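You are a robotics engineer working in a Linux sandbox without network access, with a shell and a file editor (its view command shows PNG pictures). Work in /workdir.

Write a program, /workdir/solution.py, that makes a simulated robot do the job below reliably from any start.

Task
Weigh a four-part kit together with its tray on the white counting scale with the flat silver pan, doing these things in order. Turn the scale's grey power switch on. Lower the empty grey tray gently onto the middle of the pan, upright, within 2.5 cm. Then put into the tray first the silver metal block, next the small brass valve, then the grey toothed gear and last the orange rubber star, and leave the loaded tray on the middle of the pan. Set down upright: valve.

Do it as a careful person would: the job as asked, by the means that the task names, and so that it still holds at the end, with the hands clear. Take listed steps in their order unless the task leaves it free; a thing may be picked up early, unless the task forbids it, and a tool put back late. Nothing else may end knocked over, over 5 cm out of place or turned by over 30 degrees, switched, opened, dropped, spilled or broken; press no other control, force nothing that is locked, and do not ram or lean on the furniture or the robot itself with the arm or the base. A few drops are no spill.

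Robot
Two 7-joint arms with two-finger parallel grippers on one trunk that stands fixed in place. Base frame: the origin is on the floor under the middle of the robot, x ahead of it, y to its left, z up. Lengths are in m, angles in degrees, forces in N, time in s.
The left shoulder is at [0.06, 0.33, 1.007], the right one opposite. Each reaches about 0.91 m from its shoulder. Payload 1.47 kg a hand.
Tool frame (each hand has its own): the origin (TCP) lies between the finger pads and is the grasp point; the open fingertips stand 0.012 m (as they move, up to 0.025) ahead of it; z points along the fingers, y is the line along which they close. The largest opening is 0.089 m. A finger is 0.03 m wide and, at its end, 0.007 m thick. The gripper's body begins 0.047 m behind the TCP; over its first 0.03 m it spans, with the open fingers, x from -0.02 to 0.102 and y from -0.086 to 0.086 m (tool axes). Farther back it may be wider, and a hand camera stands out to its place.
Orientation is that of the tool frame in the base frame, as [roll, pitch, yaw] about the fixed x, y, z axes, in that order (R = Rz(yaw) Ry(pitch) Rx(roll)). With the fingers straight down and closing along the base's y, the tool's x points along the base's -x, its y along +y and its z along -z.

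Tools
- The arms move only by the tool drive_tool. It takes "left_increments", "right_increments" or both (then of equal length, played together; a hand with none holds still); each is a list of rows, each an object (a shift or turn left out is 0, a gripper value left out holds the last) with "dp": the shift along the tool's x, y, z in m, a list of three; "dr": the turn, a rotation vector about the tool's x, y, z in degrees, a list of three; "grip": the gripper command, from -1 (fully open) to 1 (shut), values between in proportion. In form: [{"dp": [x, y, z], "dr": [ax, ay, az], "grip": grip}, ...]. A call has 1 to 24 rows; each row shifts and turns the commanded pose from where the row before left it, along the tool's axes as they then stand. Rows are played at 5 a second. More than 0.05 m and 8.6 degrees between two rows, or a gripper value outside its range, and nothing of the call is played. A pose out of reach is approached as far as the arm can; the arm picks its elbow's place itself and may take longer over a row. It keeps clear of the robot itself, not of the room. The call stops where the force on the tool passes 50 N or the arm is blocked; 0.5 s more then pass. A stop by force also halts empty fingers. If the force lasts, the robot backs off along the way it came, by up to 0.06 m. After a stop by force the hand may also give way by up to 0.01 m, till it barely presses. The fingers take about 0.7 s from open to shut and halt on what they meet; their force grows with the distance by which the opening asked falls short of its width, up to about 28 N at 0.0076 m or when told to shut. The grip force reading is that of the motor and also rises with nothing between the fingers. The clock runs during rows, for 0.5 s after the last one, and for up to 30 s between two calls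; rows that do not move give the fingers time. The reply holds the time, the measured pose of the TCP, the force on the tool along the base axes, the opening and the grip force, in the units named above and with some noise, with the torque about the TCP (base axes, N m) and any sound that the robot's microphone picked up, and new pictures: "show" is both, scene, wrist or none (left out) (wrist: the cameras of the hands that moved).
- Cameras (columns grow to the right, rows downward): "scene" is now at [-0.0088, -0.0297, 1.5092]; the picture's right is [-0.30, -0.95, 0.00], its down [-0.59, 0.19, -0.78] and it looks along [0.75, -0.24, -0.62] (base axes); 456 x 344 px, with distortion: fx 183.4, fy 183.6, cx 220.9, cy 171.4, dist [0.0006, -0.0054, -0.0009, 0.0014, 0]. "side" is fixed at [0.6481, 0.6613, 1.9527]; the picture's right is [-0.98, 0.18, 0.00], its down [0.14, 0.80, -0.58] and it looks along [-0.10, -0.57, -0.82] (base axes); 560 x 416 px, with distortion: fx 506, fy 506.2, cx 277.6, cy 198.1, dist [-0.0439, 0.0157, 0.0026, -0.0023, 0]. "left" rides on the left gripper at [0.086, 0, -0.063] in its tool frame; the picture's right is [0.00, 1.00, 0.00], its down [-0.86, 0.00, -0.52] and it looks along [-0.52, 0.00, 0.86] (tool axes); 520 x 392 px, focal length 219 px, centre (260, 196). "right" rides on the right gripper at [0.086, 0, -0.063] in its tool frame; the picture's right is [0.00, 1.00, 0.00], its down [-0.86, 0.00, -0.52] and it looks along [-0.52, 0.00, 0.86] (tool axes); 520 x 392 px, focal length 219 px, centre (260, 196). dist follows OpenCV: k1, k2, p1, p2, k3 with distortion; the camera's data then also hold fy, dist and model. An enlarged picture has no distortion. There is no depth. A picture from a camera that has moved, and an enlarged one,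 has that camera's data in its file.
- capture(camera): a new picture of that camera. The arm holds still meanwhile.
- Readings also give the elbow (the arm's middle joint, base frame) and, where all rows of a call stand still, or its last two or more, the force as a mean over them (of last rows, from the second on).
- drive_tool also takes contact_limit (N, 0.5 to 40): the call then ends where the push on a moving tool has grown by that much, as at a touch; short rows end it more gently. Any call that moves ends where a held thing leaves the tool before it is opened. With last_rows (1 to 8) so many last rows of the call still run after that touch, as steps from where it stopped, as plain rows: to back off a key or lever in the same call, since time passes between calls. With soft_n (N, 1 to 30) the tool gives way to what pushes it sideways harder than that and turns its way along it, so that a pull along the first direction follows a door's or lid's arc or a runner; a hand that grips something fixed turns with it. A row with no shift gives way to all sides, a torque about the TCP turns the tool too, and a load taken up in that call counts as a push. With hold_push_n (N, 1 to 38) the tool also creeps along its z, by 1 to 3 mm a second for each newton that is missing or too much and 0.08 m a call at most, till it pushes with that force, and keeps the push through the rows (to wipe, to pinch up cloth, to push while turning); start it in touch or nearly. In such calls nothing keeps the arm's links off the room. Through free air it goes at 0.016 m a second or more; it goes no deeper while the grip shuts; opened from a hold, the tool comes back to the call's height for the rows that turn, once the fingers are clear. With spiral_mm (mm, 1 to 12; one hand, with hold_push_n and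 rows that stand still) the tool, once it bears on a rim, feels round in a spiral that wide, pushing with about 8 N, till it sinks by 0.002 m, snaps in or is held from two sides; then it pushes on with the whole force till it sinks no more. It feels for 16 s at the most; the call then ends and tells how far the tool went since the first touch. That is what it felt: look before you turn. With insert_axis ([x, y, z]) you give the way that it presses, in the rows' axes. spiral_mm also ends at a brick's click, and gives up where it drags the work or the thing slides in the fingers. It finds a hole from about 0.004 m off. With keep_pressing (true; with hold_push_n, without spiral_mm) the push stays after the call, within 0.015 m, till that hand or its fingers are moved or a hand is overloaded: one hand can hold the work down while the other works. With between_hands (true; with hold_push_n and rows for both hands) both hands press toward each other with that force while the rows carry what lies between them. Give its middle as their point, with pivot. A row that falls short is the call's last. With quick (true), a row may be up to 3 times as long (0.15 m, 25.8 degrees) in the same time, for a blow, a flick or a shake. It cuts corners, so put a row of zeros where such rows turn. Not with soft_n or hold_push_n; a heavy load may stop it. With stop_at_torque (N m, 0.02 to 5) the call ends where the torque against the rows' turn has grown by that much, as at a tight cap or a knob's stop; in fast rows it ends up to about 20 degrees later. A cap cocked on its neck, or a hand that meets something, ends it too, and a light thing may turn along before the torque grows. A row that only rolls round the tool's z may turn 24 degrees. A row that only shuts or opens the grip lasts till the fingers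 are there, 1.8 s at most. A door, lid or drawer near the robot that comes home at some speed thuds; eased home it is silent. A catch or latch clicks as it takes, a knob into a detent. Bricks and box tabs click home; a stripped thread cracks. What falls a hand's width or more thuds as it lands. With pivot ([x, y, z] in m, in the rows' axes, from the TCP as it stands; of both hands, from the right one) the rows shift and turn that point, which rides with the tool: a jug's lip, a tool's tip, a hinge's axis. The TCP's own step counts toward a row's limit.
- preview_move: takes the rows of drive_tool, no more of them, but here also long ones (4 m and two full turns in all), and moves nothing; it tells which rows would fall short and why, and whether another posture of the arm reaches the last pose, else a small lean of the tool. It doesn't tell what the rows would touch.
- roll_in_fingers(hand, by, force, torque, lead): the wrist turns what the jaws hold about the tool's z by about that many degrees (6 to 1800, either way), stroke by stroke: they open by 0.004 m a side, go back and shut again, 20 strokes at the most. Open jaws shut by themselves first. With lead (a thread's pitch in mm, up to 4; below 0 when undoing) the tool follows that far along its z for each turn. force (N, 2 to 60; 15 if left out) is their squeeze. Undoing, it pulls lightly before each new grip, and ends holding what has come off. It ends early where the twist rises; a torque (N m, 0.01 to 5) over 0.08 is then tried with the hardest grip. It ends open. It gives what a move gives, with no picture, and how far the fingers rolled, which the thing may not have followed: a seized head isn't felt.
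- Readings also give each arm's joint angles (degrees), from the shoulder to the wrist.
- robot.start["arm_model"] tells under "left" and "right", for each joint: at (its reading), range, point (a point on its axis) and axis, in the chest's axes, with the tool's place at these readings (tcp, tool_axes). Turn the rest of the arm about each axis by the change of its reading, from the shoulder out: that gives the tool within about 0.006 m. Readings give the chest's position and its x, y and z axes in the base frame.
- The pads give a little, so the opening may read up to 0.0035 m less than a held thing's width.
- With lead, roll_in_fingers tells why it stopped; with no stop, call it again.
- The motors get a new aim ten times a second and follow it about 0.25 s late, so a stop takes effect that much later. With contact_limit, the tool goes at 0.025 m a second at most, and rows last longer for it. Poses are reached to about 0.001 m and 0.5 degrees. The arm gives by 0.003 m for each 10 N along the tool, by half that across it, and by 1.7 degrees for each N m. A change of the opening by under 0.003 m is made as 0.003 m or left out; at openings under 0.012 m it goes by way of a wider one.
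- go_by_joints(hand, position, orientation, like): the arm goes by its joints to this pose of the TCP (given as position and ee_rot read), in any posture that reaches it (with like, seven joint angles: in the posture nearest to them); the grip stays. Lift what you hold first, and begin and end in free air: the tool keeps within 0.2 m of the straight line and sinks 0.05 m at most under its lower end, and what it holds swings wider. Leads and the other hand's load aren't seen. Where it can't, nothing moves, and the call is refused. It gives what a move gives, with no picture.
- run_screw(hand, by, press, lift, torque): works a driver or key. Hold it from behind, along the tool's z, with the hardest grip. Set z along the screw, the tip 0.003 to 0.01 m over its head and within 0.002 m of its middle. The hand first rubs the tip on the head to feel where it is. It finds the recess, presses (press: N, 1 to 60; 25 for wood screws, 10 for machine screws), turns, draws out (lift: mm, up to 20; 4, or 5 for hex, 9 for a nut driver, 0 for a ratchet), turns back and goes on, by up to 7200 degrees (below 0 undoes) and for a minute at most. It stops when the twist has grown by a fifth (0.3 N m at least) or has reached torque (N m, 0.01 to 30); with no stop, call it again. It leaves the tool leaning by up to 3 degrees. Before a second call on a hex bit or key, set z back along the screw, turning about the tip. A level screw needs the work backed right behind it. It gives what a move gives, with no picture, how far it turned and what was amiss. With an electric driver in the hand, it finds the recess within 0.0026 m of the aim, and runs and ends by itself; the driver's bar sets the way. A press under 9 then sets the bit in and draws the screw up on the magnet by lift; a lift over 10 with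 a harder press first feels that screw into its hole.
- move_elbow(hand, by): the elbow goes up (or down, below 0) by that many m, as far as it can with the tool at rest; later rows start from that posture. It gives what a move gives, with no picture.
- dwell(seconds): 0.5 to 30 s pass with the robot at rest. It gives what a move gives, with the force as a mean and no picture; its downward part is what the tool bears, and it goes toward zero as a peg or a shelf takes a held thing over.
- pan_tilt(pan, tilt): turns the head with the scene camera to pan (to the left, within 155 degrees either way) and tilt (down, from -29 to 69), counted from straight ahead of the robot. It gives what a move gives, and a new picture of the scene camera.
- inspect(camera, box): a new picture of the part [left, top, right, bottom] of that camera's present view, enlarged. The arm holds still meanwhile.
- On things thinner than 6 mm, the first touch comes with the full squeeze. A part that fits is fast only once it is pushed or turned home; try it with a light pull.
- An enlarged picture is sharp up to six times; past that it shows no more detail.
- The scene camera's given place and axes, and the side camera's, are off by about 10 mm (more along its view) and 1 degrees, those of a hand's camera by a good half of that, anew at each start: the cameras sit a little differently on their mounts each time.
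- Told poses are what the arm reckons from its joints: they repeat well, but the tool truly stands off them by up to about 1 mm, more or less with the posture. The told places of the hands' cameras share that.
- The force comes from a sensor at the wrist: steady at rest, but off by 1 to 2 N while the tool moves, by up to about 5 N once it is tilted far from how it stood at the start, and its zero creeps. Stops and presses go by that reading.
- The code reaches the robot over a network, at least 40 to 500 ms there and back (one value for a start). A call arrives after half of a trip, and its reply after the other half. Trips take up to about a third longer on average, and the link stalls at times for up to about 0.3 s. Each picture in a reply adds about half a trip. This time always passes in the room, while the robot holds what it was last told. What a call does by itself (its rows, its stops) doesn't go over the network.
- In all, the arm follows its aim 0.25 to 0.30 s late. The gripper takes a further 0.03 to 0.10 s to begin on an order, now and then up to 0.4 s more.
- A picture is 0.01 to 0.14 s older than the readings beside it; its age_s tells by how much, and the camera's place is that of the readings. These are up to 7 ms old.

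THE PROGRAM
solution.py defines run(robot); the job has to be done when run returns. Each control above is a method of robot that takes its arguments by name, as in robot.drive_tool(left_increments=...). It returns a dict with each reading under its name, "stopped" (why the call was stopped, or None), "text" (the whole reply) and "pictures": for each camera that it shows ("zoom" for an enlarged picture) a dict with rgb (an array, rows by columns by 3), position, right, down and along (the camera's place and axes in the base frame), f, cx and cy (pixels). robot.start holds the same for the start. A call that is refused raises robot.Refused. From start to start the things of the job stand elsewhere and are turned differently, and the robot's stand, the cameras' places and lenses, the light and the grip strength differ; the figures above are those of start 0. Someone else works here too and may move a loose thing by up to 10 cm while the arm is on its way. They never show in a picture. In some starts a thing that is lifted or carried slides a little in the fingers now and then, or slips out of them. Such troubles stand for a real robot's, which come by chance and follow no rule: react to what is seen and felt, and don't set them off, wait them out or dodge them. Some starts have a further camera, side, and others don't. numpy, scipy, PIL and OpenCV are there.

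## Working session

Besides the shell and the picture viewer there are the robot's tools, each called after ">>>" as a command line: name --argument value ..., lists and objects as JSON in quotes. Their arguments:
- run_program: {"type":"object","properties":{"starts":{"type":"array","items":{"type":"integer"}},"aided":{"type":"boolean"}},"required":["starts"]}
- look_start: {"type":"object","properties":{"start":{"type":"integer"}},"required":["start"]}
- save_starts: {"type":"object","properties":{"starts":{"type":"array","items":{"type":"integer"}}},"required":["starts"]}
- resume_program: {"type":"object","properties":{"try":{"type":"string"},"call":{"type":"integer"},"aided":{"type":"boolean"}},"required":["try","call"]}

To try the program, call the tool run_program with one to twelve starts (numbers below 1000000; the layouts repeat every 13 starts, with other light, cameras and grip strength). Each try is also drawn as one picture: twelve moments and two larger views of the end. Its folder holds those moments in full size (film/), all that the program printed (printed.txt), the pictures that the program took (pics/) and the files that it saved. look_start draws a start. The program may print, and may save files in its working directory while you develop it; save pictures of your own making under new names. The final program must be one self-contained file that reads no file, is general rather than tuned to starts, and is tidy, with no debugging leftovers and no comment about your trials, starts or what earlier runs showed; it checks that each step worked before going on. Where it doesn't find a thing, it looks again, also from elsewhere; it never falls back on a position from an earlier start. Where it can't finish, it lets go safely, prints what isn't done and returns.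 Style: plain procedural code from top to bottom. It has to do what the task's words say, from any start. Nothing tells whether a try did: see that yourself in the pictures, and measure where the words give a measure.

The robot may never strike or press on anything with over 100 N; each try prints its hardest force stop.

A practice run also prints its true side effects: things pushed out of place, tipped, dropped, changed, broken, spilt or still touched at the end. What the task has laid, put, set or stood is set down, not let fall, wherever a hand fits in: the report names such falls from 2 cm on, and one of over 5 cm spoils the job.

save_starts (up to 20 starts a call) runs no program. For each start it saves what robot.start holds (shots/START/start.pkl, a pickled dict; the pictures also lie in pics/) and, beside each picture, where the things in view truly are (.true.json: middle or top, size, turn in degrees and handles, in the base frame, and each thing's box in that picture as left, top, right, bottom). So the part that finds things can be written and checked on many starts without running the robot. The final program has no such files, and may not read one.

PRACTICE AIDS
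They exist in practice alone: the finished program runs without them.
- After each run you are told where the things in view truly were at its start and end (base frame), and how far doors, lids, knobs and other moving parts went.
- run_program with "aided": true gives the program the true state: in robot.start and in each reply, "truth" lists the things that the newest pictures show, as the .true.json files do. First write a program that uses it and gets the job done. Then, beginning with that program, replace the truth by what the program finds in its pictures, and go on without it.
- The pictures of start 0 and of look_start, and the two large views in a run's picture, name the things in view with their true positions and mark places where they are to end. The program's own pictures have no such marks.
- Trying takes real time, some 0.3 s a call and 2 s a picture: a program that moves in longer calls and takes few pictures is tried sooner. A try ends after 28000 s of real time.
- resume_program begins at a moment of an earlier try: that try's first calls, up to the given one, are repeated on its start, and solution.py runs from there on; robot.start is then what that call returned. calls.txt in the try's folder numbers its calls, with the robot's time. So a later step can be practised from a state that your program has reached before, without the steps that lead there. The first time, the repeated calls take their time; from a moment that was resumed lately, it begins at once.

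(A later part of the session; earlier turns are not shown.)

```bash
cd /workdir && cat src/1_shapes.py src/2_motion.py
```

```text
"""Weigh a four-part kit with its tray on the counting scale.

Lengths are in m and angles in degrees. Things are found by matching their outlines in the hand
cameras' pictures, and every move is checked against simple solids of what was found.
"""
import itertools
from collections import namedtuple

import cv2
import numpy as np
from scipy.optimize import least_squares
from scipy.spatial.transform import Rotation

HANDS = ("left", "right")
KIT = ("block", "valve", "gear", "star")
SHOULDER = {"left": np.array([0.06, 0.33, 1.007]), "right": np.array([0.06, -0.33, 1.007])}
UP = np.array([0.0, 0.0, 1.0])
BENCH = 0.8             # height of the work top
TRAVEL = BENCH + 0.22   # lowest height of a hand on its way
PAN = 0.126             # top of the pan above the bench
TRAY_FLOOR = 0.004
WIDEST = 0.0887         # the gripper's largest opening

Place = namedtuple("Place", "shape at yaw")     # `at` is the middle of the thing's foot
Grip = namedtuple("Grip", "yaws width low high offset", defaults=[(0.0, 0.0)])

now = {}        # the newest readings
world = {}      # the Place of each thing as it was last seen


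class Trouble(Exception):
    """A step of the job cannot be finished."""


# ---------------------------------------------------------------- what the things are like

def rectangle(half_x, half_y, x=0.0, y=0.0):
    return np.array([(1, 1), (-1, 1), (-1, -1), (1, -1)]) * (half_x, half_y) + (x, y)


def wheel(count, corners):
    """An outline made of `count` repeats of corners given as (angle, radius)."""
    angle, radius = np.array([(360 * k / count + a, r) for k in range(count) for a, r in corners]).T
    return radius[:, None] * np.column_stack([np.cos(np.radians(angle)), np.sin(np.radians(angle))])


def circle(radius, x=0.0, y=0.0):
    return wheel(24, [(0, radius)]) + (x, y)


def cuboid(length, width, height):
    """The block as it lies on one of its faces."""
    return dict(solids=[(0, 0, length / 2, width / 2, 0, height)], repeat=180,
                outlines=[(height, rectangle(length / 2 - 0.0005, width / 2 - 0.0005))],
                grips=[Grip((0, 180), width, height - 0.036, height),
                       Grip((90, 270), length, height - 0.036, height)])


ANY_YAW = tuple(range(0, 360, 10))

# solids: upright prisms (x, y, half length, half width, added radius, top).
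# outlines: level edges (height, corners). repeat: the turn after which the outlines look the same.
# grips: the tool's yaws, the width held and the heights between which the pads may bear.
SHAPES = {
    "scale": dict(
        solids=[(0, 0, 0.132, 0.148, 0.01, 0.112), (0, 0, 0.12, 0.14, 0, PAN),
                (-0.148, -0.025, 0.002, 0.035, 0.008, 0.052)],
        outlines=[(PAN, rectangle(0.118, 0.138))], repeat=180),
    "tester": dict(
        solids=[(0.01, 0, 0.15, 0.19, 0, 0.116), (0, 0, 0.042, 0.165, 0, 0.35),
                (0, 0, 0.01, 0.01, 0.055, 0.46), (-0.15, 0.075, 0.02, 0.05, 0, 0.06)],
        outlines=[(0.116, rectangle(0.07, 0.09))], repeat=180),
    "silencer": dict(
        solids=[(0, 0, 0.04, 0.03, 0.015, 0.06)],
        outlines=[(0.03, rectangle(0.052, 0.042))], repeat=180),
    "tray": dict(
        solids=[(x, 0, 0.002, 0.08, 0, 0.04) for x in (-0.098, 0.098)]
        + [(0, y, 0.1, 0.004, 0, 0.04) for y in (-0.08, 0.08)],
        outlines=[(0.04, rectangle(0.1, 0.083)), (0.04, rectangle(0.096, 0.076))], repeat=180,
        grips=[Grip((yaw,), 0.004, 0.009, 0.04, (x, 0)) for x in (-0.098, 0.098) for yaw in (90, 270)]
        + [Grip((yaw,), 0.004, 0.009, 0.04, (0, y)) for y in (-0.078, 0.078) for yaw in (0, 180)]),
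    "block": cuboid(0.07, 0.05, 0.045),
    "valve": dict(
        solids=[(0, 0, 0, 0, 0.019, 0.04), (0, 0, 0, 0, 0.008, 0.058)],
        outlines=[(0.039, circle(0.0155)), (0.055, circle(0.008))], repeat=0,
        grips=[Grip(ANY_YAW, 0.032, 0.016, 0.04)]),
    "gear": dict(
        solids=[(0, 0, 0, 0, 0.03, 0.018)],
        outlines=[(0.012, wheel(18, [(-7, 0.0243), (-2.8, 0.0298), (2.8, 0.0298), (7, 0.0243)])),
                  (0.017, circle(0.0138))], repeat=20,
        grips=[Grip(ANY_YAW, 0.059, 0.0025, 0.012)]),
    "star": dict(
        solids=[(0, 0, 0, 0, 0.022, 0.014)],
        outlines=[(0.014, wheel(6, [(-19, 0.011), (-9, 0.022), (9, 0.022), (19, 0.011)]))], repeat=60,
        grips=[Grip(tuple(y + d for y in range(0, 360, 60) for d in (-10, 0, 10)),
                    0.041, 0.0025, 0.014)]),
}

# The power switch in the scale's frame: where its axis meets the front panel, and its blade.
SWITCH = np.array([-0.142, 0.103, 0.043])
BLADE = Grip((0, 180), 0.012, 0.011, 0.03)
OFF, ON = -45, 45

# Where each part goes by preference, away from the shoulder that brings it and to that side.
TRAY_SPOTS = {"block": (0.05, 0.022), "valve": (0.035, -0.04), "gear": (-0.04, 0.024),
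              "star": (-0.05, -0.036)}


def turn(axis, angle):
    return Rotation.from_euler(axis, angle, degrees=True).as_matrix()


def wrap(angle):
    return (angle + 180) % 360 - 180


def heading(vector):
    return np.degrees(np.arctan2(vector[..., 1], vector[..., 0]))


def on(place, local):
    """Points given in a thing's own frame, in the base frame."""
    return place.at + np.asarray(local, float) @ turn("z", place.yaw).T


def within(place, points):
    """Points given in the base frame, in a thing's own frame."""
    return (points - place.at) @ turn("z", place.yaw)


def distance_to(points, places):
    """How far each point is from the nearest solid. The solids reach down without end, so a
    point that is clear of them can be reached from straight above."""
    nearest = np.ones(points.shape[:-1], np.float32)
    for place in places:
        local = within(place, points.reshape(-1, 3)).astype(np.float32).T
        for x, y, half_x, half_y, radius, top in SHAPES[place.shape]["solids"]:
            dx, dy, dz = abs(local[0] - x) - half_x, abs(local[1] - y) - half_y, local[2] - top
            side = np.hypot(dx.clip(0), dy.clip(0)) + np.maximum(dx, dy).clip(None, 0) - radius
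            gap = np.hypot(side.clip(0), dz.clip(0)) + np.maximum(side, dz).clip(None, 0)
            nearest = np.minimum(nearest, gap.reshape(nearest.shape))
    return nearest


def top_of(place):
    return place.at[2] + max(solid[-1] for solid in SHAPES[place.shape]["solids"])


def others(name=None, above=0.0):
    """Everything but the named thing that stands out over the given height."""
    return [place for key, place in world.items() if key != name and top_of(place) > above + 0.003]


# ---------------------------------------------------------------- the hand and the arm

def tool_axes(yaw, lean=0.0):
    """Fingers down with the camera's side toward `yaw`, then leant so that they point that way."""
    return turn("z", yaw) @ turn("y", -lean) @ np.diag([1.0, -1.0, -1.0])


def fingertip(opening):
    """How far the fingertips stand ahead of the TCP; they swing on links as they close."""
    return np.sqrt(0.055 ** 2 - (opening / 2 - 0.0089) ** 2) - 0.03


def lattice(xs, ys, zs):
    return np.array(list(itertools.product(xs, ys, zs)), float)


def hand_points(opening):
    """Points on the gripper's skin, in the tool frame."""
    tip, half = fingertip(opening), opening / 2
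    across = np.linspace(-0.016, 0.016, 5)
    knuckle = np.linspace((half + 0.018, tip - 0.04), (0.053 + 0.37 * opening, tip - 0.071), 5)
    one_side = [lattice(across, [half, half + 0.007], [tip]),
                lattice(across[::2], [half + 0.013], tip - np.array([0.01, 0.02, 0.03, 0.04])),
                lattice(across[::4], [half], tip - np.array([0.012, 0.025, 0.04])),
                [(x, y, z) for x in (-0.007, 0.007) for y, z in knuckle]]
    for z in np.linspace(-0.047, -0.15, 6):
        thick = np.interp(-z, (0.047, 0.15), (0.023, 0.038))
        one_side += [lattice([-thick, thick], [0.008, 0.025, 0.042], [z]), lattice([0], [0.052], [z])]
    one_side += [lattice([0], [0.008, 0.028], [-0.047]),
                 lattice([-0.057], [0.015], [-0.08, -0.1, -0.125]),
                 [(x, 0.014, z) for x, z in ((0.078, -0.076), (0.095, -0.061), (0.108, -0.083))]]
    points = np.vstack(one_side)
    return np.vstack([points, points * (1, -1, 1)])


def arm_line(hand, at, axes):
    """The wrist's joint centre, and points along the wrist and the forearm with the elbow up."""
    z = axes[..., 2]
    neck = at - 0.247 * z
    inward = SHOULDER[hand] + 0.25 * UP - neck
    inward = inward - z * (inward * z).sum(-1, keepdims=True)
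    wrist = neck + 0.076 * inward / np.linalg.norm(inward, axis=-1, keepdims=True)
    elbow = (wrist + SHOULDER[hand]) / 2 + 0.1 * UP
    line = [at - 0.19 * z, neck] + [wrist + k * (elbow - wrist) for k in (0, 0.2, 0.4, 0.6)]
    return wrist, np.stack(line, -2)


def in_reach(hand, at, axes):
    """A quick estimate; the robot's own preview has the last word."""
    stretch = np.linalg.norm(arm_line(hand, at, axes)[0] - SHOULDER[hand], axis=-1)
    return (stretch < 0.638) & (stretch > 0.17) & (abs(twist(hand, at, axes)) < 160)


def twist(hand, at, axes):
    """The tool's yaw counted from the arm's direction, which is about what the last joint reads."""
    yaw = np.arctan2(axes[..., 1, 0] + axes[..., 0, 1], axes[..., 0, 0] - axes[..., 1, 1])
    return wrap(np.degrees(yaw) - heading(at - SHOULDER[hand]))


def clearance(hand, at, axes, points, places):
    """The least gap between the things and the arm with these tool points, for each pose."""
    gap = distance_to(at[..., None, :] + points @ np.swapaxes(axes, -1, -2), places).min(-1)
    thickness = np.array([0.042, 0.046, 0.06, 0.06, 0.06, 0.06])
    return np.minimum(gap, (distance_to(arm_line(hand, at, axes)[1], places) - thickness).min(-1))


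# ---------------------------------------------------------------- moving

def ask(robot, control, **arguments):
    reply = getattr(robot, control)(**arguments)
    now.update(reply)
    return reply


def pose(hand):
    return np.array(now[hand + "_position"]), turn("xyz", now[hand + "_ee_rot"])


def opening_of(hand):
    return now[hand + "_opening"]


def rows_through(start, poses, step, swing):
    rows = []
    for (at, axes), (next_at, next_axes) in zip([start] + poses, poses):
        spin = Rotation.from_matrix(axes.T @ next_axes).as_rotvec(degrees=True)
        count = int(max(np.linalg.norm(next_at - at) / step, np.linalg.norm(spin) / swing)) + 1
        for k in range(count):
            here = axes @ Rotation.from_rotvec(spin * k / count, degrees=True).as_matrix()
            rows.append({"dp": ((next_at - at) @ here / count).tolist(), "dr": (spin / count).tolist()})
    return rows


def drive(robot, hand, poses, step=0.045, swing=8.0, **options):
    """Goes through the poses in straight lines. Returns why it was stopped, or None."""
    rows = rows_through(pose(hand), poses, step, swing) + [{"dp": [0, 0, 0]}] * 2
    for first in range(0, len(rows), 24):
        reply = ask(robot, "drive_tool", **{hand + "_increments": rows[first:first + 24]}, **options)
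        if reply["stopped"]:
            return reply["stopped"]
    return None


def shift(robot, hand, by, step=0.02, **options):
    at, axes = pose(hand)
    return drive(robot, hand, [(at + by, axes)], step, **options)


def set_fingers(robot, hand, opening):
    command = float(np.clip(1 - 2 * opening / WIDEST, -1, 1))
    ask(robot, "drive_tool", **{hand + "_increments": [{"grip": command}] * 2})


def playable(robot, hand, poses):
    """Whether the arm can follow these poses from where it is."""
    rows = rows_through(pose(hand), poses, 2.0, 100.0)
    try:
        return "fall short" not in robot.preview_move(**{hand + "_increments": rows})["text"]
    except robot.Refused:
        return False


def between(hand, start, goal, count):
    """Poses on the straight line to the goal, turning the way round that the last joint allows."""
    ends = []
    for at, axes in (start, goal):
        angle = twist(hand, at, axes)
        if np.allclose(axes, pose(hand)[1]) and np.allclose(at[:2], pose(hand)[0][:2]):
            joint = now[hand + "_joint angles"][6] * (1 if hand == "left" else -1)
            angle = joint + wrap(angle - joint)
        yaw = angle + heading(at - SHOULDER[hand])
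        tilt = Rotation.from_matrix(tool_axes(yaw).T @ axes).as_rotvec()
        ends.append(np.r_[at, yaw, tilt])
    return [(p[:3], tool_axes(p[3]) @ Rotation.from_rotvec(p[4:]).as_matrix())
            for p in np.linspace(*ends, count + 1)[1:]]


def raised(start, height=TRAVEL):
    at, axes = start
    return np.array([at[0], at[1], max(at[2], height)]), axes


def route(hand, start, goal, points, places):
    """Poses from start up, across and down to the goal, going higher or drawing in toward the
    robot where something is in the way. None if there is no such way."""
    for pull, rise in itertools.product((0, 0.2, 0.4), (0, 0.02, 0.04, 0.06)):
        first, last = raised(start, TRAVEL + rise), raised(goal, TRAVEL + rise)
        at, axes = between(hand, first, last, 2)[0]
        via = (at + pull * (SHOULDER[hand] - at) * (1, 1, 0), axes)
        at, axes = map(np.array, zip(first, *between(hand, first, via, 12), *between(hand, via, last, 12)))
        gaps = clearance(hand, at, axes, points, places)
        tall = clearance(hand, at, axes, points, [p for p in places if top_of(p) > TRAVEL])
        if gaps.min() > min(0.022, tall[0] - 0.002, tall[-1] - 0.002):
            return [first] + between(hand, first, via, 2) + between(hand, via, last, 2) + [goal]
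    return None


def way_to(hand, goal):
    return route(hand, pose(hand), goal, hand_points(WIDEST), others())


def park(robot, hand):
    """Takes the hand up and out to its own side."""
    side = 1 if hand == "left" else -1
    goal = (SHOULDER[hand] + (0.22, 0.2 * side, 0.17), tool_axes(20 * side))
    if np.linalg.norm(pose(hand)[0] - goal[0]) > 0.03:
        drive(robot, hand, way_to(hand, goal) or [raised(pose(hand))])


def make_way_for(robot, hand):
    park(robot, "right" if hand == "left" else "left")
```

```bash
cd /workdir && cat src/3_vision.py src/4_find.py src/5_task.py
```

```text
# ---------------------------------------------------------------- pictures

CAMERA = np.array([0.086, 0.0, -0.063])     # a hand camera's place in the tool frame
GAZE = np.array([-0.38, 0.0, 0.925])        # the middle of what it sees past the fingers
mounts = {}                                 # each hand camera's measured shift and turn


def as_view(picture, camera):
    """A picture with its camera's data and a mask of where it shows the room, not the hand."""
    view = dict(camera=camera, rgb=picture["rgb"], position=np.array(picture["position"]),
                axes=np.column_stack([picture[key] for key in ("right", "down", "along")]),
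                lens=np.array([[picture["f"], 0, picture["cx"] - 0.5],
                               [0, picture.get("fy", picture["f"]), picture["cy"] - 0.5], [0, 0, 1]]),
                mask=np.ones(picture["rgb"].shape[:2], np.uint8))
    if "dist" in picture:
        view["rgb"] = cv2.undistort(view["rgb"], view["lens"], np.array(picture["dist"]))
    if camera in HANDS:
        at, axes = pose(camera)
        points = hand_points(opening_of(camera))
        points = points[(points[:, 2] > -0.065) & (points[:, 0] < 0.03) & (abs(points[:, 1]) >= opening_of(camera) / 2)]
        for side in (1, -1):
            pixels = project(view, at + points[side * points[:, 1] > 0] @ axes.T)
            cv2.fillConvexPoly(view["mask"], cv2.convexHull(pixels.astype(np.int32)), 0)
        view["mask"][-30:] = 0
        view["mask"] = cv2.erode(view["mask"], np.ones((21, 21), np.uint8))
    return view


def camera_pose(view, mount=None):
    mount = mounts.get(view["camera"], np.zeros(6)) if mount is None else mount
    return (view["position"] + view["axes"] @ mount[:3],
            view["axes"] @ Rotation.from_rotvec(mount[3:]).as_matrix())


def project(view, points):
    position, axes = camera_pose(view)
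    pixels = (points - position) @ axes @ view["lens"].T
    return pixels[..., :2] / pixels[..., 2:].clip(1e-3)


def flattened(view, corner, across, down, size):
    """The picture redrawn on a plane, pixel (i, j) at corner + i * across + j * down, and a mask
    of where it is seen."""
    position, axes = camera_pose(view)
    to_picture = view["lens"] @ axes.T @ np.column_stack([across, down, corner - position])
    image = cv2.warpPerspective(view["rgb"], to_picture, size, flags=cv2.WARP_INVERSE_MAP | cv2.INTER_CUBIC,
                                borderMode=cv2.BORDER_REPLICATE)
    seen = cv2.warpPerspective(view["mask"], to_picture, size, flags=cv2.WARP_INVERSE_MAP)
    depth = to_picture[2, 0] * np.arange(size[0]) + to_picture[2, 1] * np.arange(size[1])[:, None]
    return image, (seen > 0) & (depth + to_picture[2, 2] > 0.02)


def photograph(robot, camera):
    return as_view(ask(robot, "capture", camera=camera)["pictures"][camera], camera)


def look_at(robot, hand, target, eye, yaw):
    """A view of the target from as near to `eye` and `yaw` as the hand can go, or None."""
    inward = (SHOULDER[hand] - eye) * (1, 1, 0) / np.linalg.norm((SHOULDER[hand] - eye)[:2])
    options = lattice(np.arange(0, 0.36, 0.04), np.arange(-120, 121, 20), np.arange(0, 71, 10))
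    eyes = eye + options[:, :1] * inward
    axes = tool_axes(yaw + options[:, 1], options[:, 2])
    at = eyes - axes @ CAMERA
    sight = (target - eyes) / np.linalg.norm(target - eyes, axis=1, keepdims=True)
    askew = np.degrees(np.arccos(((axes @ GAZE) * sight).sum(1).clip(-1, 1)))
    cost = options[:, 0] / 0.04 + abs(options[:, 1]) / 30 + (askew / 12) ** 2
    usable = (askew < 30) & in_reach(hand, at, axes) & (at[:, 2] > BENCH + 0.09)
    usable &= clearance(hand, at, axes, hand_points(WIDEST), others()) > 0.04
    if usable.any():
        make_way_for(robot, hand)
    for k in [k for k in np.argsort(cost) if usable[k]][:12]:
        way = way_to(hand, (at[k], axes[k]))
        if way and playable(robot, hand, way):
            drive(robot, hand, way)
            return photograph(robot, hand)
    return None


def landmarks(view):
    """Rays to the corners and marks in a view, in the camera's axes, and their descriptions."""
    position, axes = camera_pose(view)
    corner, steps = np.r_[position[:2] - 0.4, BENCH + 0.02], 0.0008 * np.eye(3)[:2]
    image, seen = flattened(view, corner, *steps, (1000, 1000))
    sift = cv2.SIFT_create(1200, contrastThreshold=0.02, enable_precise_upscale=True)
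    found = sift.detect(image, cv2.erode(seen.astype(np.uint8), np.ones((11, 11), np.uint8)))
    upright = {p.pt: cv2.KeyPoint(*p.pt, p.size, 0, p.response, p.octave) for p in found if p.size < 12}
    found, descriptions = sift.compute(image, list(upright.values()))
    rays = (corner + np.array([p.pt for p in found]).reshape(-1, 2) @ steps - position) @ axes
    return rays / np.linalg.norm(rays, axis=1, keepdims=True), descriptions


def calibrate(views):
    """Measures how the hand cameras truly sit: rays to the same mark must meet."""
    views = [view for view in views if view["camera"] in HANDS]
    marks = [landmarks(view) for view in views]
    pairs, rays = [], []
    for i, j in itertools.combinations(range(len(views)), 2):
        apart = np.linalg.norm(views[i]["position"] - views[j]["position"])
        if 0.03 < apart < 0.5 and min(len(marks[i][0]), len(marks[j][0])) > 1:
            for best, second in cv2.BFMatcher().knnMatch(marks[i][1], marks[j][1], k=2):
                if best.distance < 0.75 * second.distance:
                    pairs.append((i, j))
                    rays.append((marks[i][0][best.queryIdx], marks[j][0][best.trainIdx]))
    if len(pairs) < 100:
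        raise Trouble("the hand cameras see too little to be calibrated")
    pairs, rays = np.array(pairs), np.array(rays)

    def misses(values, keep):
        mount = dict(zip(HANDS, values.reshape(2, 6)))
        positions, axes = map(np.array, zip(*[camera_pose(v, mount[v["camera"]]) for v in views]))
        a, b = np.einsum("nkij,nkj->kni", axes[pairs[keep]], rays[keep])
        base = positions[pairs[keep, 1]] - positions[pairs[keep, 0]]
        spread = np.sqrt((np.cross(a, base) ** 2 + np.cross(b, base) ** 2).sum(1))
        return (np.cross(a, b) * base).sum(1) / spread

    values = np.zeros(12)
    for limit in (0.04, 0.015, 0.005):
        keep = abs(misses(values, slice(None))) < limit
        values = least_squares(lambda v: np.r_[misses(v, keep), 0.1 * v], values, loss="cauchy",
                               f_scale=limit / 4, x_scale=0.01).x
    mounts.update(zip(HANDS, values.reshape(2, 6)))


# ---------------------------------------------------------------- finding things

def locate(name, views, around=None, reach=0.13):
    pass


# ---------------------------------------------------------------- looking over the bench

# Views in the scale's frame: hand, target on the bench, the camera's place, the tool's yaw.
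SURVEY = [("right", (0.0, -0.3), (-0.03, -0.3, 0.38), 0),
          ("right", (-0.08, -0.22), (-0.17, -0.28, 0.36), -80),
          ("right", (-0.12, 0.0), (-0.27, -0.05, 0.3), 0),
          ("right", (-0.08, 0.18), (-0.16, 0.12, 0.34), 100),
          ("right", (0.0, 0.28), (-0.02, 0.24, 0.35), 20),
          ("left", (-0.16, 0.58), (-0.25, 0.56, 0.33), 0),
          ("left", (-0.12, 0.4), (-0.2, 0.38, 0.33), 80),
          ("left", (0.03, 0.32), (0.06, 0.3, 0.33), 0),
          ("left", (-0.04, 0.28), (-0.08, 0.24, 0.33), -100),
          ("left", (-0.13, 0.15), (-0.25, 0.17, 0.3), 0)]


def survey(robot):
    views = [as_view(picture, camera) for camera, picture in robot.start["pictures"].items()]
    find_machines(robot, views)
    for hand, target, eye, yaw in SURVEY:
        scale = world["scale"]
        views.append(look_at(robot, hand, on(scale, (*target, 0)), on(scale, eye), scale.yaw + yaw))
    views = [view for view in views if view and view["camera"] in HANDS]
    calibrate(views)
    for name in ("scale", "tester"):
        if not locate(name, views, world[name].at, 0.04):
            raise Trouble("the %s is not seen clearly" % name)
    for name in ("silencer", "tray") + KIT:
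        locate(name, views)


def close_views(robot, target, count):
    """Views of a place from several sides, by the nearer hand."""
    hand = min(HANDS, key=lambda h: np.linalg.norm(target - SHOULDER[h]))
    outward = heading(target - SHOULDER[hand])
    views = [look_at(robot, hand, target, target + turn("z", outward) @ eye, outward + yaw)
             for eye, yaw in [((0, 0, 0.29), 0), ((-0.1, 0.08, 0.29), 40), ((-0.1, -0.08, 0.29), -40)][:count]]
    return [view for view in views if view]


def search(robot, name):
    """Looks for a thing where it was last, and then all over the bench."""
    scale = world["scale"]
    targets = [world.pop(name).at] if name in world else []
    targets += [on(scale, spot) for spot in ((-0.05, 0.3, 0), (0, 0, PAN), (-0.19, 0, 0), (0, -0.3, 0),
                                             (-0.18, 0.6, 0), (0.2, 0.3, 0))]
    for target in targets:
        if locate(name, close_views(robot, target, 3), target, 0.3):
            return
    raise Trouble("the %s was not found" % name)


# ---------------------------------------------------------------- planning a pick and a put

Plan = namedtuple("Plan", "cost hand grip opening pick put goal")
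LEANS = (0, 8, 16, 24, 32, 40, 48, -8, -16)


def hold_offset(grip, lean):
    """From the foot of what is gripped to the TCP, for a tool with yaw 0: the pads reach down as
    far as they may, and the part of them that bears is centred on the thing."""
    pad = lattice(np.linspace(-0.015, 0.015, 16), [0], fingertip(grip.width) - np.linspace(0, 0.03, 16))
    pad = pad @ tool_axes(0, lean).T
    height = grip.low - pad[:, 2].min()
    return np.array([-pad[pad[:, 2] + height <= grip.high, 0].mean(), 0, height])


def hold_poses(feet, yaws, grip, grip_yaws, lean):
    """Tool poses that hold things with these feet and yaws."""
    at = feet + turn("z", yaws) @ (*grip.offset, 0) + turn("z", yaws + grip_yaws) @ hold_offset(grip, lean)
    return at, tool_axes(yaws + grip_yaws, lean)


def skin_points(shape):
    """Points round the sides of a thing, in its own frame."""
    points = []
    for x, y, half_x, half_y, radius, top in SHAPES[shape]["solids"]:
        rim = circle(radius, x, y)[::2] if radius else lattice(
            np.linspace(x - half_x, x + half_x, 4), np.linspace(y - half_y, y + half_y, 4), [0])[:, :2]
        points.append(np.column_stack([rim, np.zeros(len(rim))]))
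    return np.vstack(points)


def crowding(gap, roomy=0.014):
    """The cost of passing something closely; no pass at all under 2 mm."""
    return np.where(gap < 0.002, np.inf, 14 * (1 - gap / roomy).clip(0) ** 2)


def strain(hand, at, axes):
    """The cost of poses near the end of the arm's reach or of its last joint."""
    lifted = np.column_stack([at[:, :2], np.maximum(at[:, 2] + 0.05, TRAVEL)])
    stretch = np.linalg.norm(arm_line(hand, lifted, axes)[0] - SHOULDER[hand], axis=-1)
    cost = ((stretch - 0.6).clip(0) / 0.02) ** 2 + (twist(hand, at, axes) / 110) ** 4
    return np.where(in_reach(hand, at, axes) & in_reach(hand, lifted, axes), cost, np.inf)


def best_poses(hand, at, axes, cost, points, places, count):
    """The cheapest few of these poses as (cost, index), with their crowding added."""
    cost = cost + strain(hand, at, axes)
    rated = []
    for batch in np.array_split(np.argsort(cost), len(cost) // 300 + 1):
        batch = batch[np.isfinite(cost[batch])]
        if not len(batch) or (len(rated) == count and cost[batch[0]] > rated[-1][0]):
            break
        total = cost[batch] + crowding(clearance(hand, at[batch], axes[batch], points, places))
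        rated = sorted(rated + [pair for pair in zip(total, batch) if np.isfinite(pair[0])])[:count]
    return rated


def plans_for(name, hand, spots):
    """Ways for this hand to take the thing and set it down at one of the spots, which are given as
    arrays of feet, yaws and costs."""
    thing = world[name]
    feet, yaws, spot_costs = spots
    by_pick, by_put = others(name, thing.at[2]), others(name, feet[0, 2])
    skin = feet[:, None] + skin_points(thing.shape) @ turn("z", -yaws)
    spot_costs = spot_costs + crowding(distance_to(skin, by_put).min(1))
    plans = []
    for grip, lean in itertools.product(SHAPES[thing.shape]["grips"], LEANS):
        pick_at, pick_axes = hold_poses(thing.at, thing.yaw, grip, np.array(grip.yaws), lean)
        swing = abs(wrap(twist(hand, pick_at, pick_axes) - twist(hand, *pose(hand)))) / 200
        picks = []
        for room in (0.012, 0.006):
            opening = min(grip.width + 2 * room, WIDEST)
            tightness = 0.04 / (opening - grip.width)
            picks += [(cost + tightness, k, opening) for cost, k in
                      best_poses(hand, pick_at, pick_axes, swing, hand_points(opening), by_pick, 2)]
        if not picks:
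            continue
        put_at, put_axes = hold_poses(feet, yaws, grip, grip.yaws[0], lean)
        puts = best_poses(hand, put_at, put_axes, spot_costs, hand_points(grip.width + LET_GO), by_put, 2)
        for (pick_cost, i, opening), (put_cost, j) in itertools.product(sorted(picks)[:2], puts):
            goal = Place(thing.shape, feet[j], yaws[j] + grip.yaws[0] - grip.yaws[i])
            plans.append(Plan(pick_cost + put_cost + (lean / 16) ** 2, hand, grip, opening,
                              (pick_at[i], pick_axes[i]), (put_at[j], put_axes[j]), goal))
    return plans


def carrying_way(name, plan, start):
    """The way from `start` to just above where the plan sets the thing down."""
    at, axes = plan.pick
    load = (on(world[name], skin_points(world[name].shape)) - at) @ axes
    points = np.vstack([hand_points(plan.grip.width), load])
    return route(plan.hand, start, (plan.put[0] + 0.03 * UP, plan.put[1]), points, others(name))


def hover_pose(name, plan):
    """Where the hand stops for a last look, clear of whatever may have been moved under it."""
    return plan.pick[0] + (0.15 if name == "tray" else 0.075) * UP, plan.pick[1]


def choose_plan(robot, name, spots_for):
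    """The cheapest plan that the arm can follow from where it is and the way to its start."""
    plans = [plan for hand in HANDS for plan in plans_for(name, hand, spots_for(name, hand))]
    for plan in sorted(plans, key=lambda plan: plan.cost)[:25]:
        hover = hover_pose(name, plan)
        way = [hover] if is_near(plan.hand, hover) else way_to(plan.hand, hover)
        carry = way and carrying_way(name, plan, plan.pick)
        if carry:
            make_way_for(robot, plan.hand)
            if playable(robot, plan.hand, way + [plan.pick] + carry + [plan.put]):
                return plan, way
    return None, None


def is_near(hand, goal):
    at, axes = pose(hand)
    return np.linalg.norm(at - goal[0]) < 0.012 and Rotation.from_matrix(axes.T @ goal[1]).magnitude() < 0.25


def spot_grid(frame, height, xs, ys, yaws, wish, spread):
    """Feet, yaws and costs of a grid of spots in a thing's frame; the cost grows away from `wish`."""
    grid = lattice(xs, ys, yaws)
    cost = (np.linalg.norm(grid[:, :2] - wish, axis=1) / spread) ** 2
    return on(frame, grid * (1, 1, 0) + height * UP), frame.yaw + grid[:, 2], cost


def pan_spots(name, hand):
    feet, yaws, _ = spot_grid(world["scale"], PAN, [0], [0], range(0, 360, 90), (0, 0), 1)
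    return feet, yaws, abs(wrap(yaws - world[name].yaw)) / 15


def tray_spots(name, hand):
    tray = world["tray"]
    wish = TRAY_SPOTS[name] * np.sign(within(tray, SHOULDER[hand])[:2]) * (-1, 1)
    return spot_grid(tray, TRAY_FLOOR, np.linspace(-0.07, 0.07, 21), np.linspace(-0.048, 0.048, 17),
                     range(0, 360, 15), wish, 0.02)


def bench_spots(name, hand):
    """Open bench beside the scale, well away from its switch."""
    return spot_grid(world["scale"], 0, np.linspace(-0.18, 0.06, 13), np.linspace(0.27, 0.39, 7),
                     range(0, 360, 30), (-0.1, 0.31), 0.06)


# ---------------------------------------------------------------- picking and putting

LET_GO = 0.01       # how much wider the fingers open to let go


def holds(hand, grip):
    return now[hand + "_finger_force"] > 5 and 0.6 * grip.width < opening_of(hand) < grip.width + 0.01


def withdraw(robot, hand, opening):
    """Lets go and lifts the hand straight up."""
    set_fingers(robot, hand, opening)
    at, axes = pose(hand)
    drive(robot, hand, [(at + 0.045 * UP, axes)], 0.015)
    drive(robot, hand, [raised(pose(hand))])


def approach(robot, name, spots_for):
    """Brings a hand over the thing, following it if it has been moved. Returns the plan or None."""
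    for _ in range(5):
        if name not in world:
            search(robot, name)
        plan, way = choose_plan(robot, name, spots_for)
        if plan is None:
            return None
        set_fingers(robot, plan.hand, plan.opening)
        drive(robot, plan.hand, way)
        before, views = world[name], [photograph(robot, plan.hand)]
        if not locate(name, views, before.at):
            search(robot, name)
            continue
        disturbed = [other for other in list(world) if other != name and has_moved(other, views)]
        moved, repeat = world[name].at - before.at, SHAPES[before.shape]["repeat"] or 360
        turned = (world[name].yaw - before.yaw + repeat / 2) % repeat - repeat / 2
        if len(plan.grip.yaws) == len(ANY_YAW):
            turned = 0
        if np.linalg.norm(moved) < 0.004 and abs(turned) < 5 and world[name].shape == before.shape and not disturbed:
            spin, (at, axes) = turn("z", turned), plan.pick
            return plan._replace(pick=(world[name].at + spin @ (at - before.at), spin @ axes))
    raise Trouble("the %s does not stay in one place" % name)


def pick_up(robot, plan):
    hand, (at, axes) = plan.hand, plan.pick
    drive(robot, hand, [(np.r_[at[:2], min(pose(hand)[0][2], at[2] + 0.075)], axes)], 0.02)
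    drive(robot, hand, [plan.pick], 0.005, contact_limit=5)
    if pose(hand)[0][2] < at[2] + 0.004:
        set_fingers(robot, hand, 0)
        if holds(hand, plan.grip):
            return True
    withdraw(robot, hand, plan.opening)
    return False


def set_down(robot, plan):
    """Lowers what is held until it is felt to stand, and lets go."""
    hand, (at, axes) = plan.hand, plan.put
    for limit in (3, 6):
        if holds(hand, plan.grip) and pose(hand)[0][2] > at[2] + 0.003:
            drive(robot, hand, [(at - 0.006 * UP, axes)], 0.002, contact_limit=limit)
    withdraw(robot, hand, opening_of(hand) + LET_GO if holds(hand, plan.grip) else plan.grip.width)


def transfer(robot, name, spots_for):
    """One try at taking a thing to one of the spots. False if no hand has a way to do it."""
    plan = approach(robot, name, spots_for)
    if plan is None:
        return False
    hand = plan.hand
    if not pick_up(robot, plan):
        print("missed the", name)
        return True
    way = carrying_way(name, plan, (pose(hand)[0] + 0.01 * UP, pose(hand)[1]))
    shift(robot, hand, 0.01 * UP, 0.005)
    stopped = drive(robot, hand, way, 0.025, 6.0) if holds(hand, plan.grip) else "slipped"
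    if not holds(hand, plan.grip):
        print("the", name, "slipped out of the fingers")
        world[name] = world[name]._replace(at=np.r_[pose(hand)[0][:2], BENCH])
        withdraw(robot, hand, plan.grip.width)
        search(robot, name)
        return True
    set_down(robot, plan)
    world[name] = plan.goal
    set_fingers(robot, hand, WIDEST)
    view = look_at(robot, hand, plan.goal.at, plan.goal.at + 0.25 * UP, heading(plan.goal.at - SHOULDER[hand]))
    if not (view and locate(name, [view], plan.goal.at)):
        search(robot, name)
    return True


# ---------------------------------------------------------------- the steps of the job

def switch_pose(angle, yaw, lean, back=0.0):
    """The tool on the switch's blade, which is gripped like a part that stands on the panel."""
    scale = world["scale"]
    panel = turn("z", scale.yaw) @ turn("x", angle) @ turn("y", -90)
    offset = turn("z", yaw) @ hold_offset(BLADE, lean) + back * UP
    return on(scale, SWITCH) + panel @ offset, panel @ tool_axes(yaw, lean)


def switch_plans():
    """Ways to turn the switch as (cost, hand, yaw, lean), the cheapest first."""
    plans, points = [], hand_points(SWITCH_OPENING)
    for hand, (yaw, lean) in itertools.product(HANDS, ((0, -25), (0, -33), (0, -41), (180, 45), (180, 55), (180, 65))):
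        poses = [switch_pose(angle, yaw, lean, back) for angle in range(OFF, ON + 1, 10) for back in (0, 0.03)]
        at, axes = map(np.array, zip(*poses))
        gap = clearance(hand, at, axes, points, others("scale")).min()
        cost = crowding(gap - 0.003, 0.03) + strain(hand, at, axes).max() + (yaw + abs(lean + 33)) / 60
        if np.isfinite(cost):
            plans.append((cost, hand, yaw, lean))
    return sorted(plans)


SWITCH_OPENING = 0.028


def display_is_lit(robot, hand):
    """Looks at the front panel for the red digits of the display."""
    scale = world["scale"]
    view = look_at(robot, hand, on(scale, (-0.14, 0.04, 0.05)), on(scale, (-0.28, 0.05, 0.22)), scale.yaw)
    if view is None:
        return False
    axes = 0.001 * turn("z", scale.yaw)
    image, seen = flattened(view, on(scale, (-0.142, 0.045, 0.092)), -axes[:, 1], -axes[:, 2], (105, 26))
    red, green = image[seen].astype(float).T[:2]
    return (red > 1.5 * green + 50).sum() > 15


def switch_on(robot):
    for _ in range(4):
        for _, hand, yaw, lean in switch_plans():
            make_way_for(robot, hand)
            way = way_to(hand, switch_pose(OFF, yaw, lean, 0.03))
            arc = [switch_pose(angle, yaw, lean) for angle in range(OFF, ON + 6, 5)]
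            if way and playable(robot, hand, way + arc[::3]):
                break
        else:
            raise Trouble("the switch is out of reach")
        set_fingers(robot, hand, SWITCH_OPENING)
        drive(robot, hand, way)
        drive(robot, hand, arc[:1], 0.005, contact_limit=5)
        set_fingers(robot, hand, 0)
        if holds(hand, BLADE):
            drive(robot, hand, arc[1:-3])
            drive(robot, hand, arc[-3:], swing=1.5, stop_at_torque=0.3)
        set_fingers(robot, hand, SWITCH_OPENING)
        shift(robot, hand, turn("z", world["scale"].yaw) @ (-0.03, 0, 0), 0.01)
        withdraw(robot, hand, SWITCH_OPENING)
        set_fingers(robot, hand, WIDEST)
        if display_is_lit(robot, hand):
            return
    raise Trouble("the scale did not come on")


def is_placed(name):
    if name not in world or "tray" not in world:
        return False
    place = world[name]
    if name == "tray":
        return np.linalg.norm(place.at - on(world["scale"], PAN * UP)) < 0.012
    inside = abs(within(world["tray"], place.at)) < (0.09, 0.07, 0.01)
    return inside.all() and place.shape != "fallen valve"


def put_in_place(robot, name):
    for _ in range(6):
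        if not transfer(robot, name, pan_spots if name == "tray" else tray_spots):
            if name == "tray" or not transfer(robot, name, bench_spots):
                raise Trouble("no hand can take the " + name)
        if is_placed(name):
            return
    raise Trouble("the %s could not be put in its place" % name)


def run(robot):
    now.update(robot.start)
    world.clear()
    mounts.clear()
    try:
        survey(robot)
        switch_on(robot)
        for name in ("tray",) + KIT:
            put_in_place(robot, name)
        print("done")
    except Trouble as trouble:
        print("not done:", trouble)
    for hand in HANDS:
        park(robot, hand)
```

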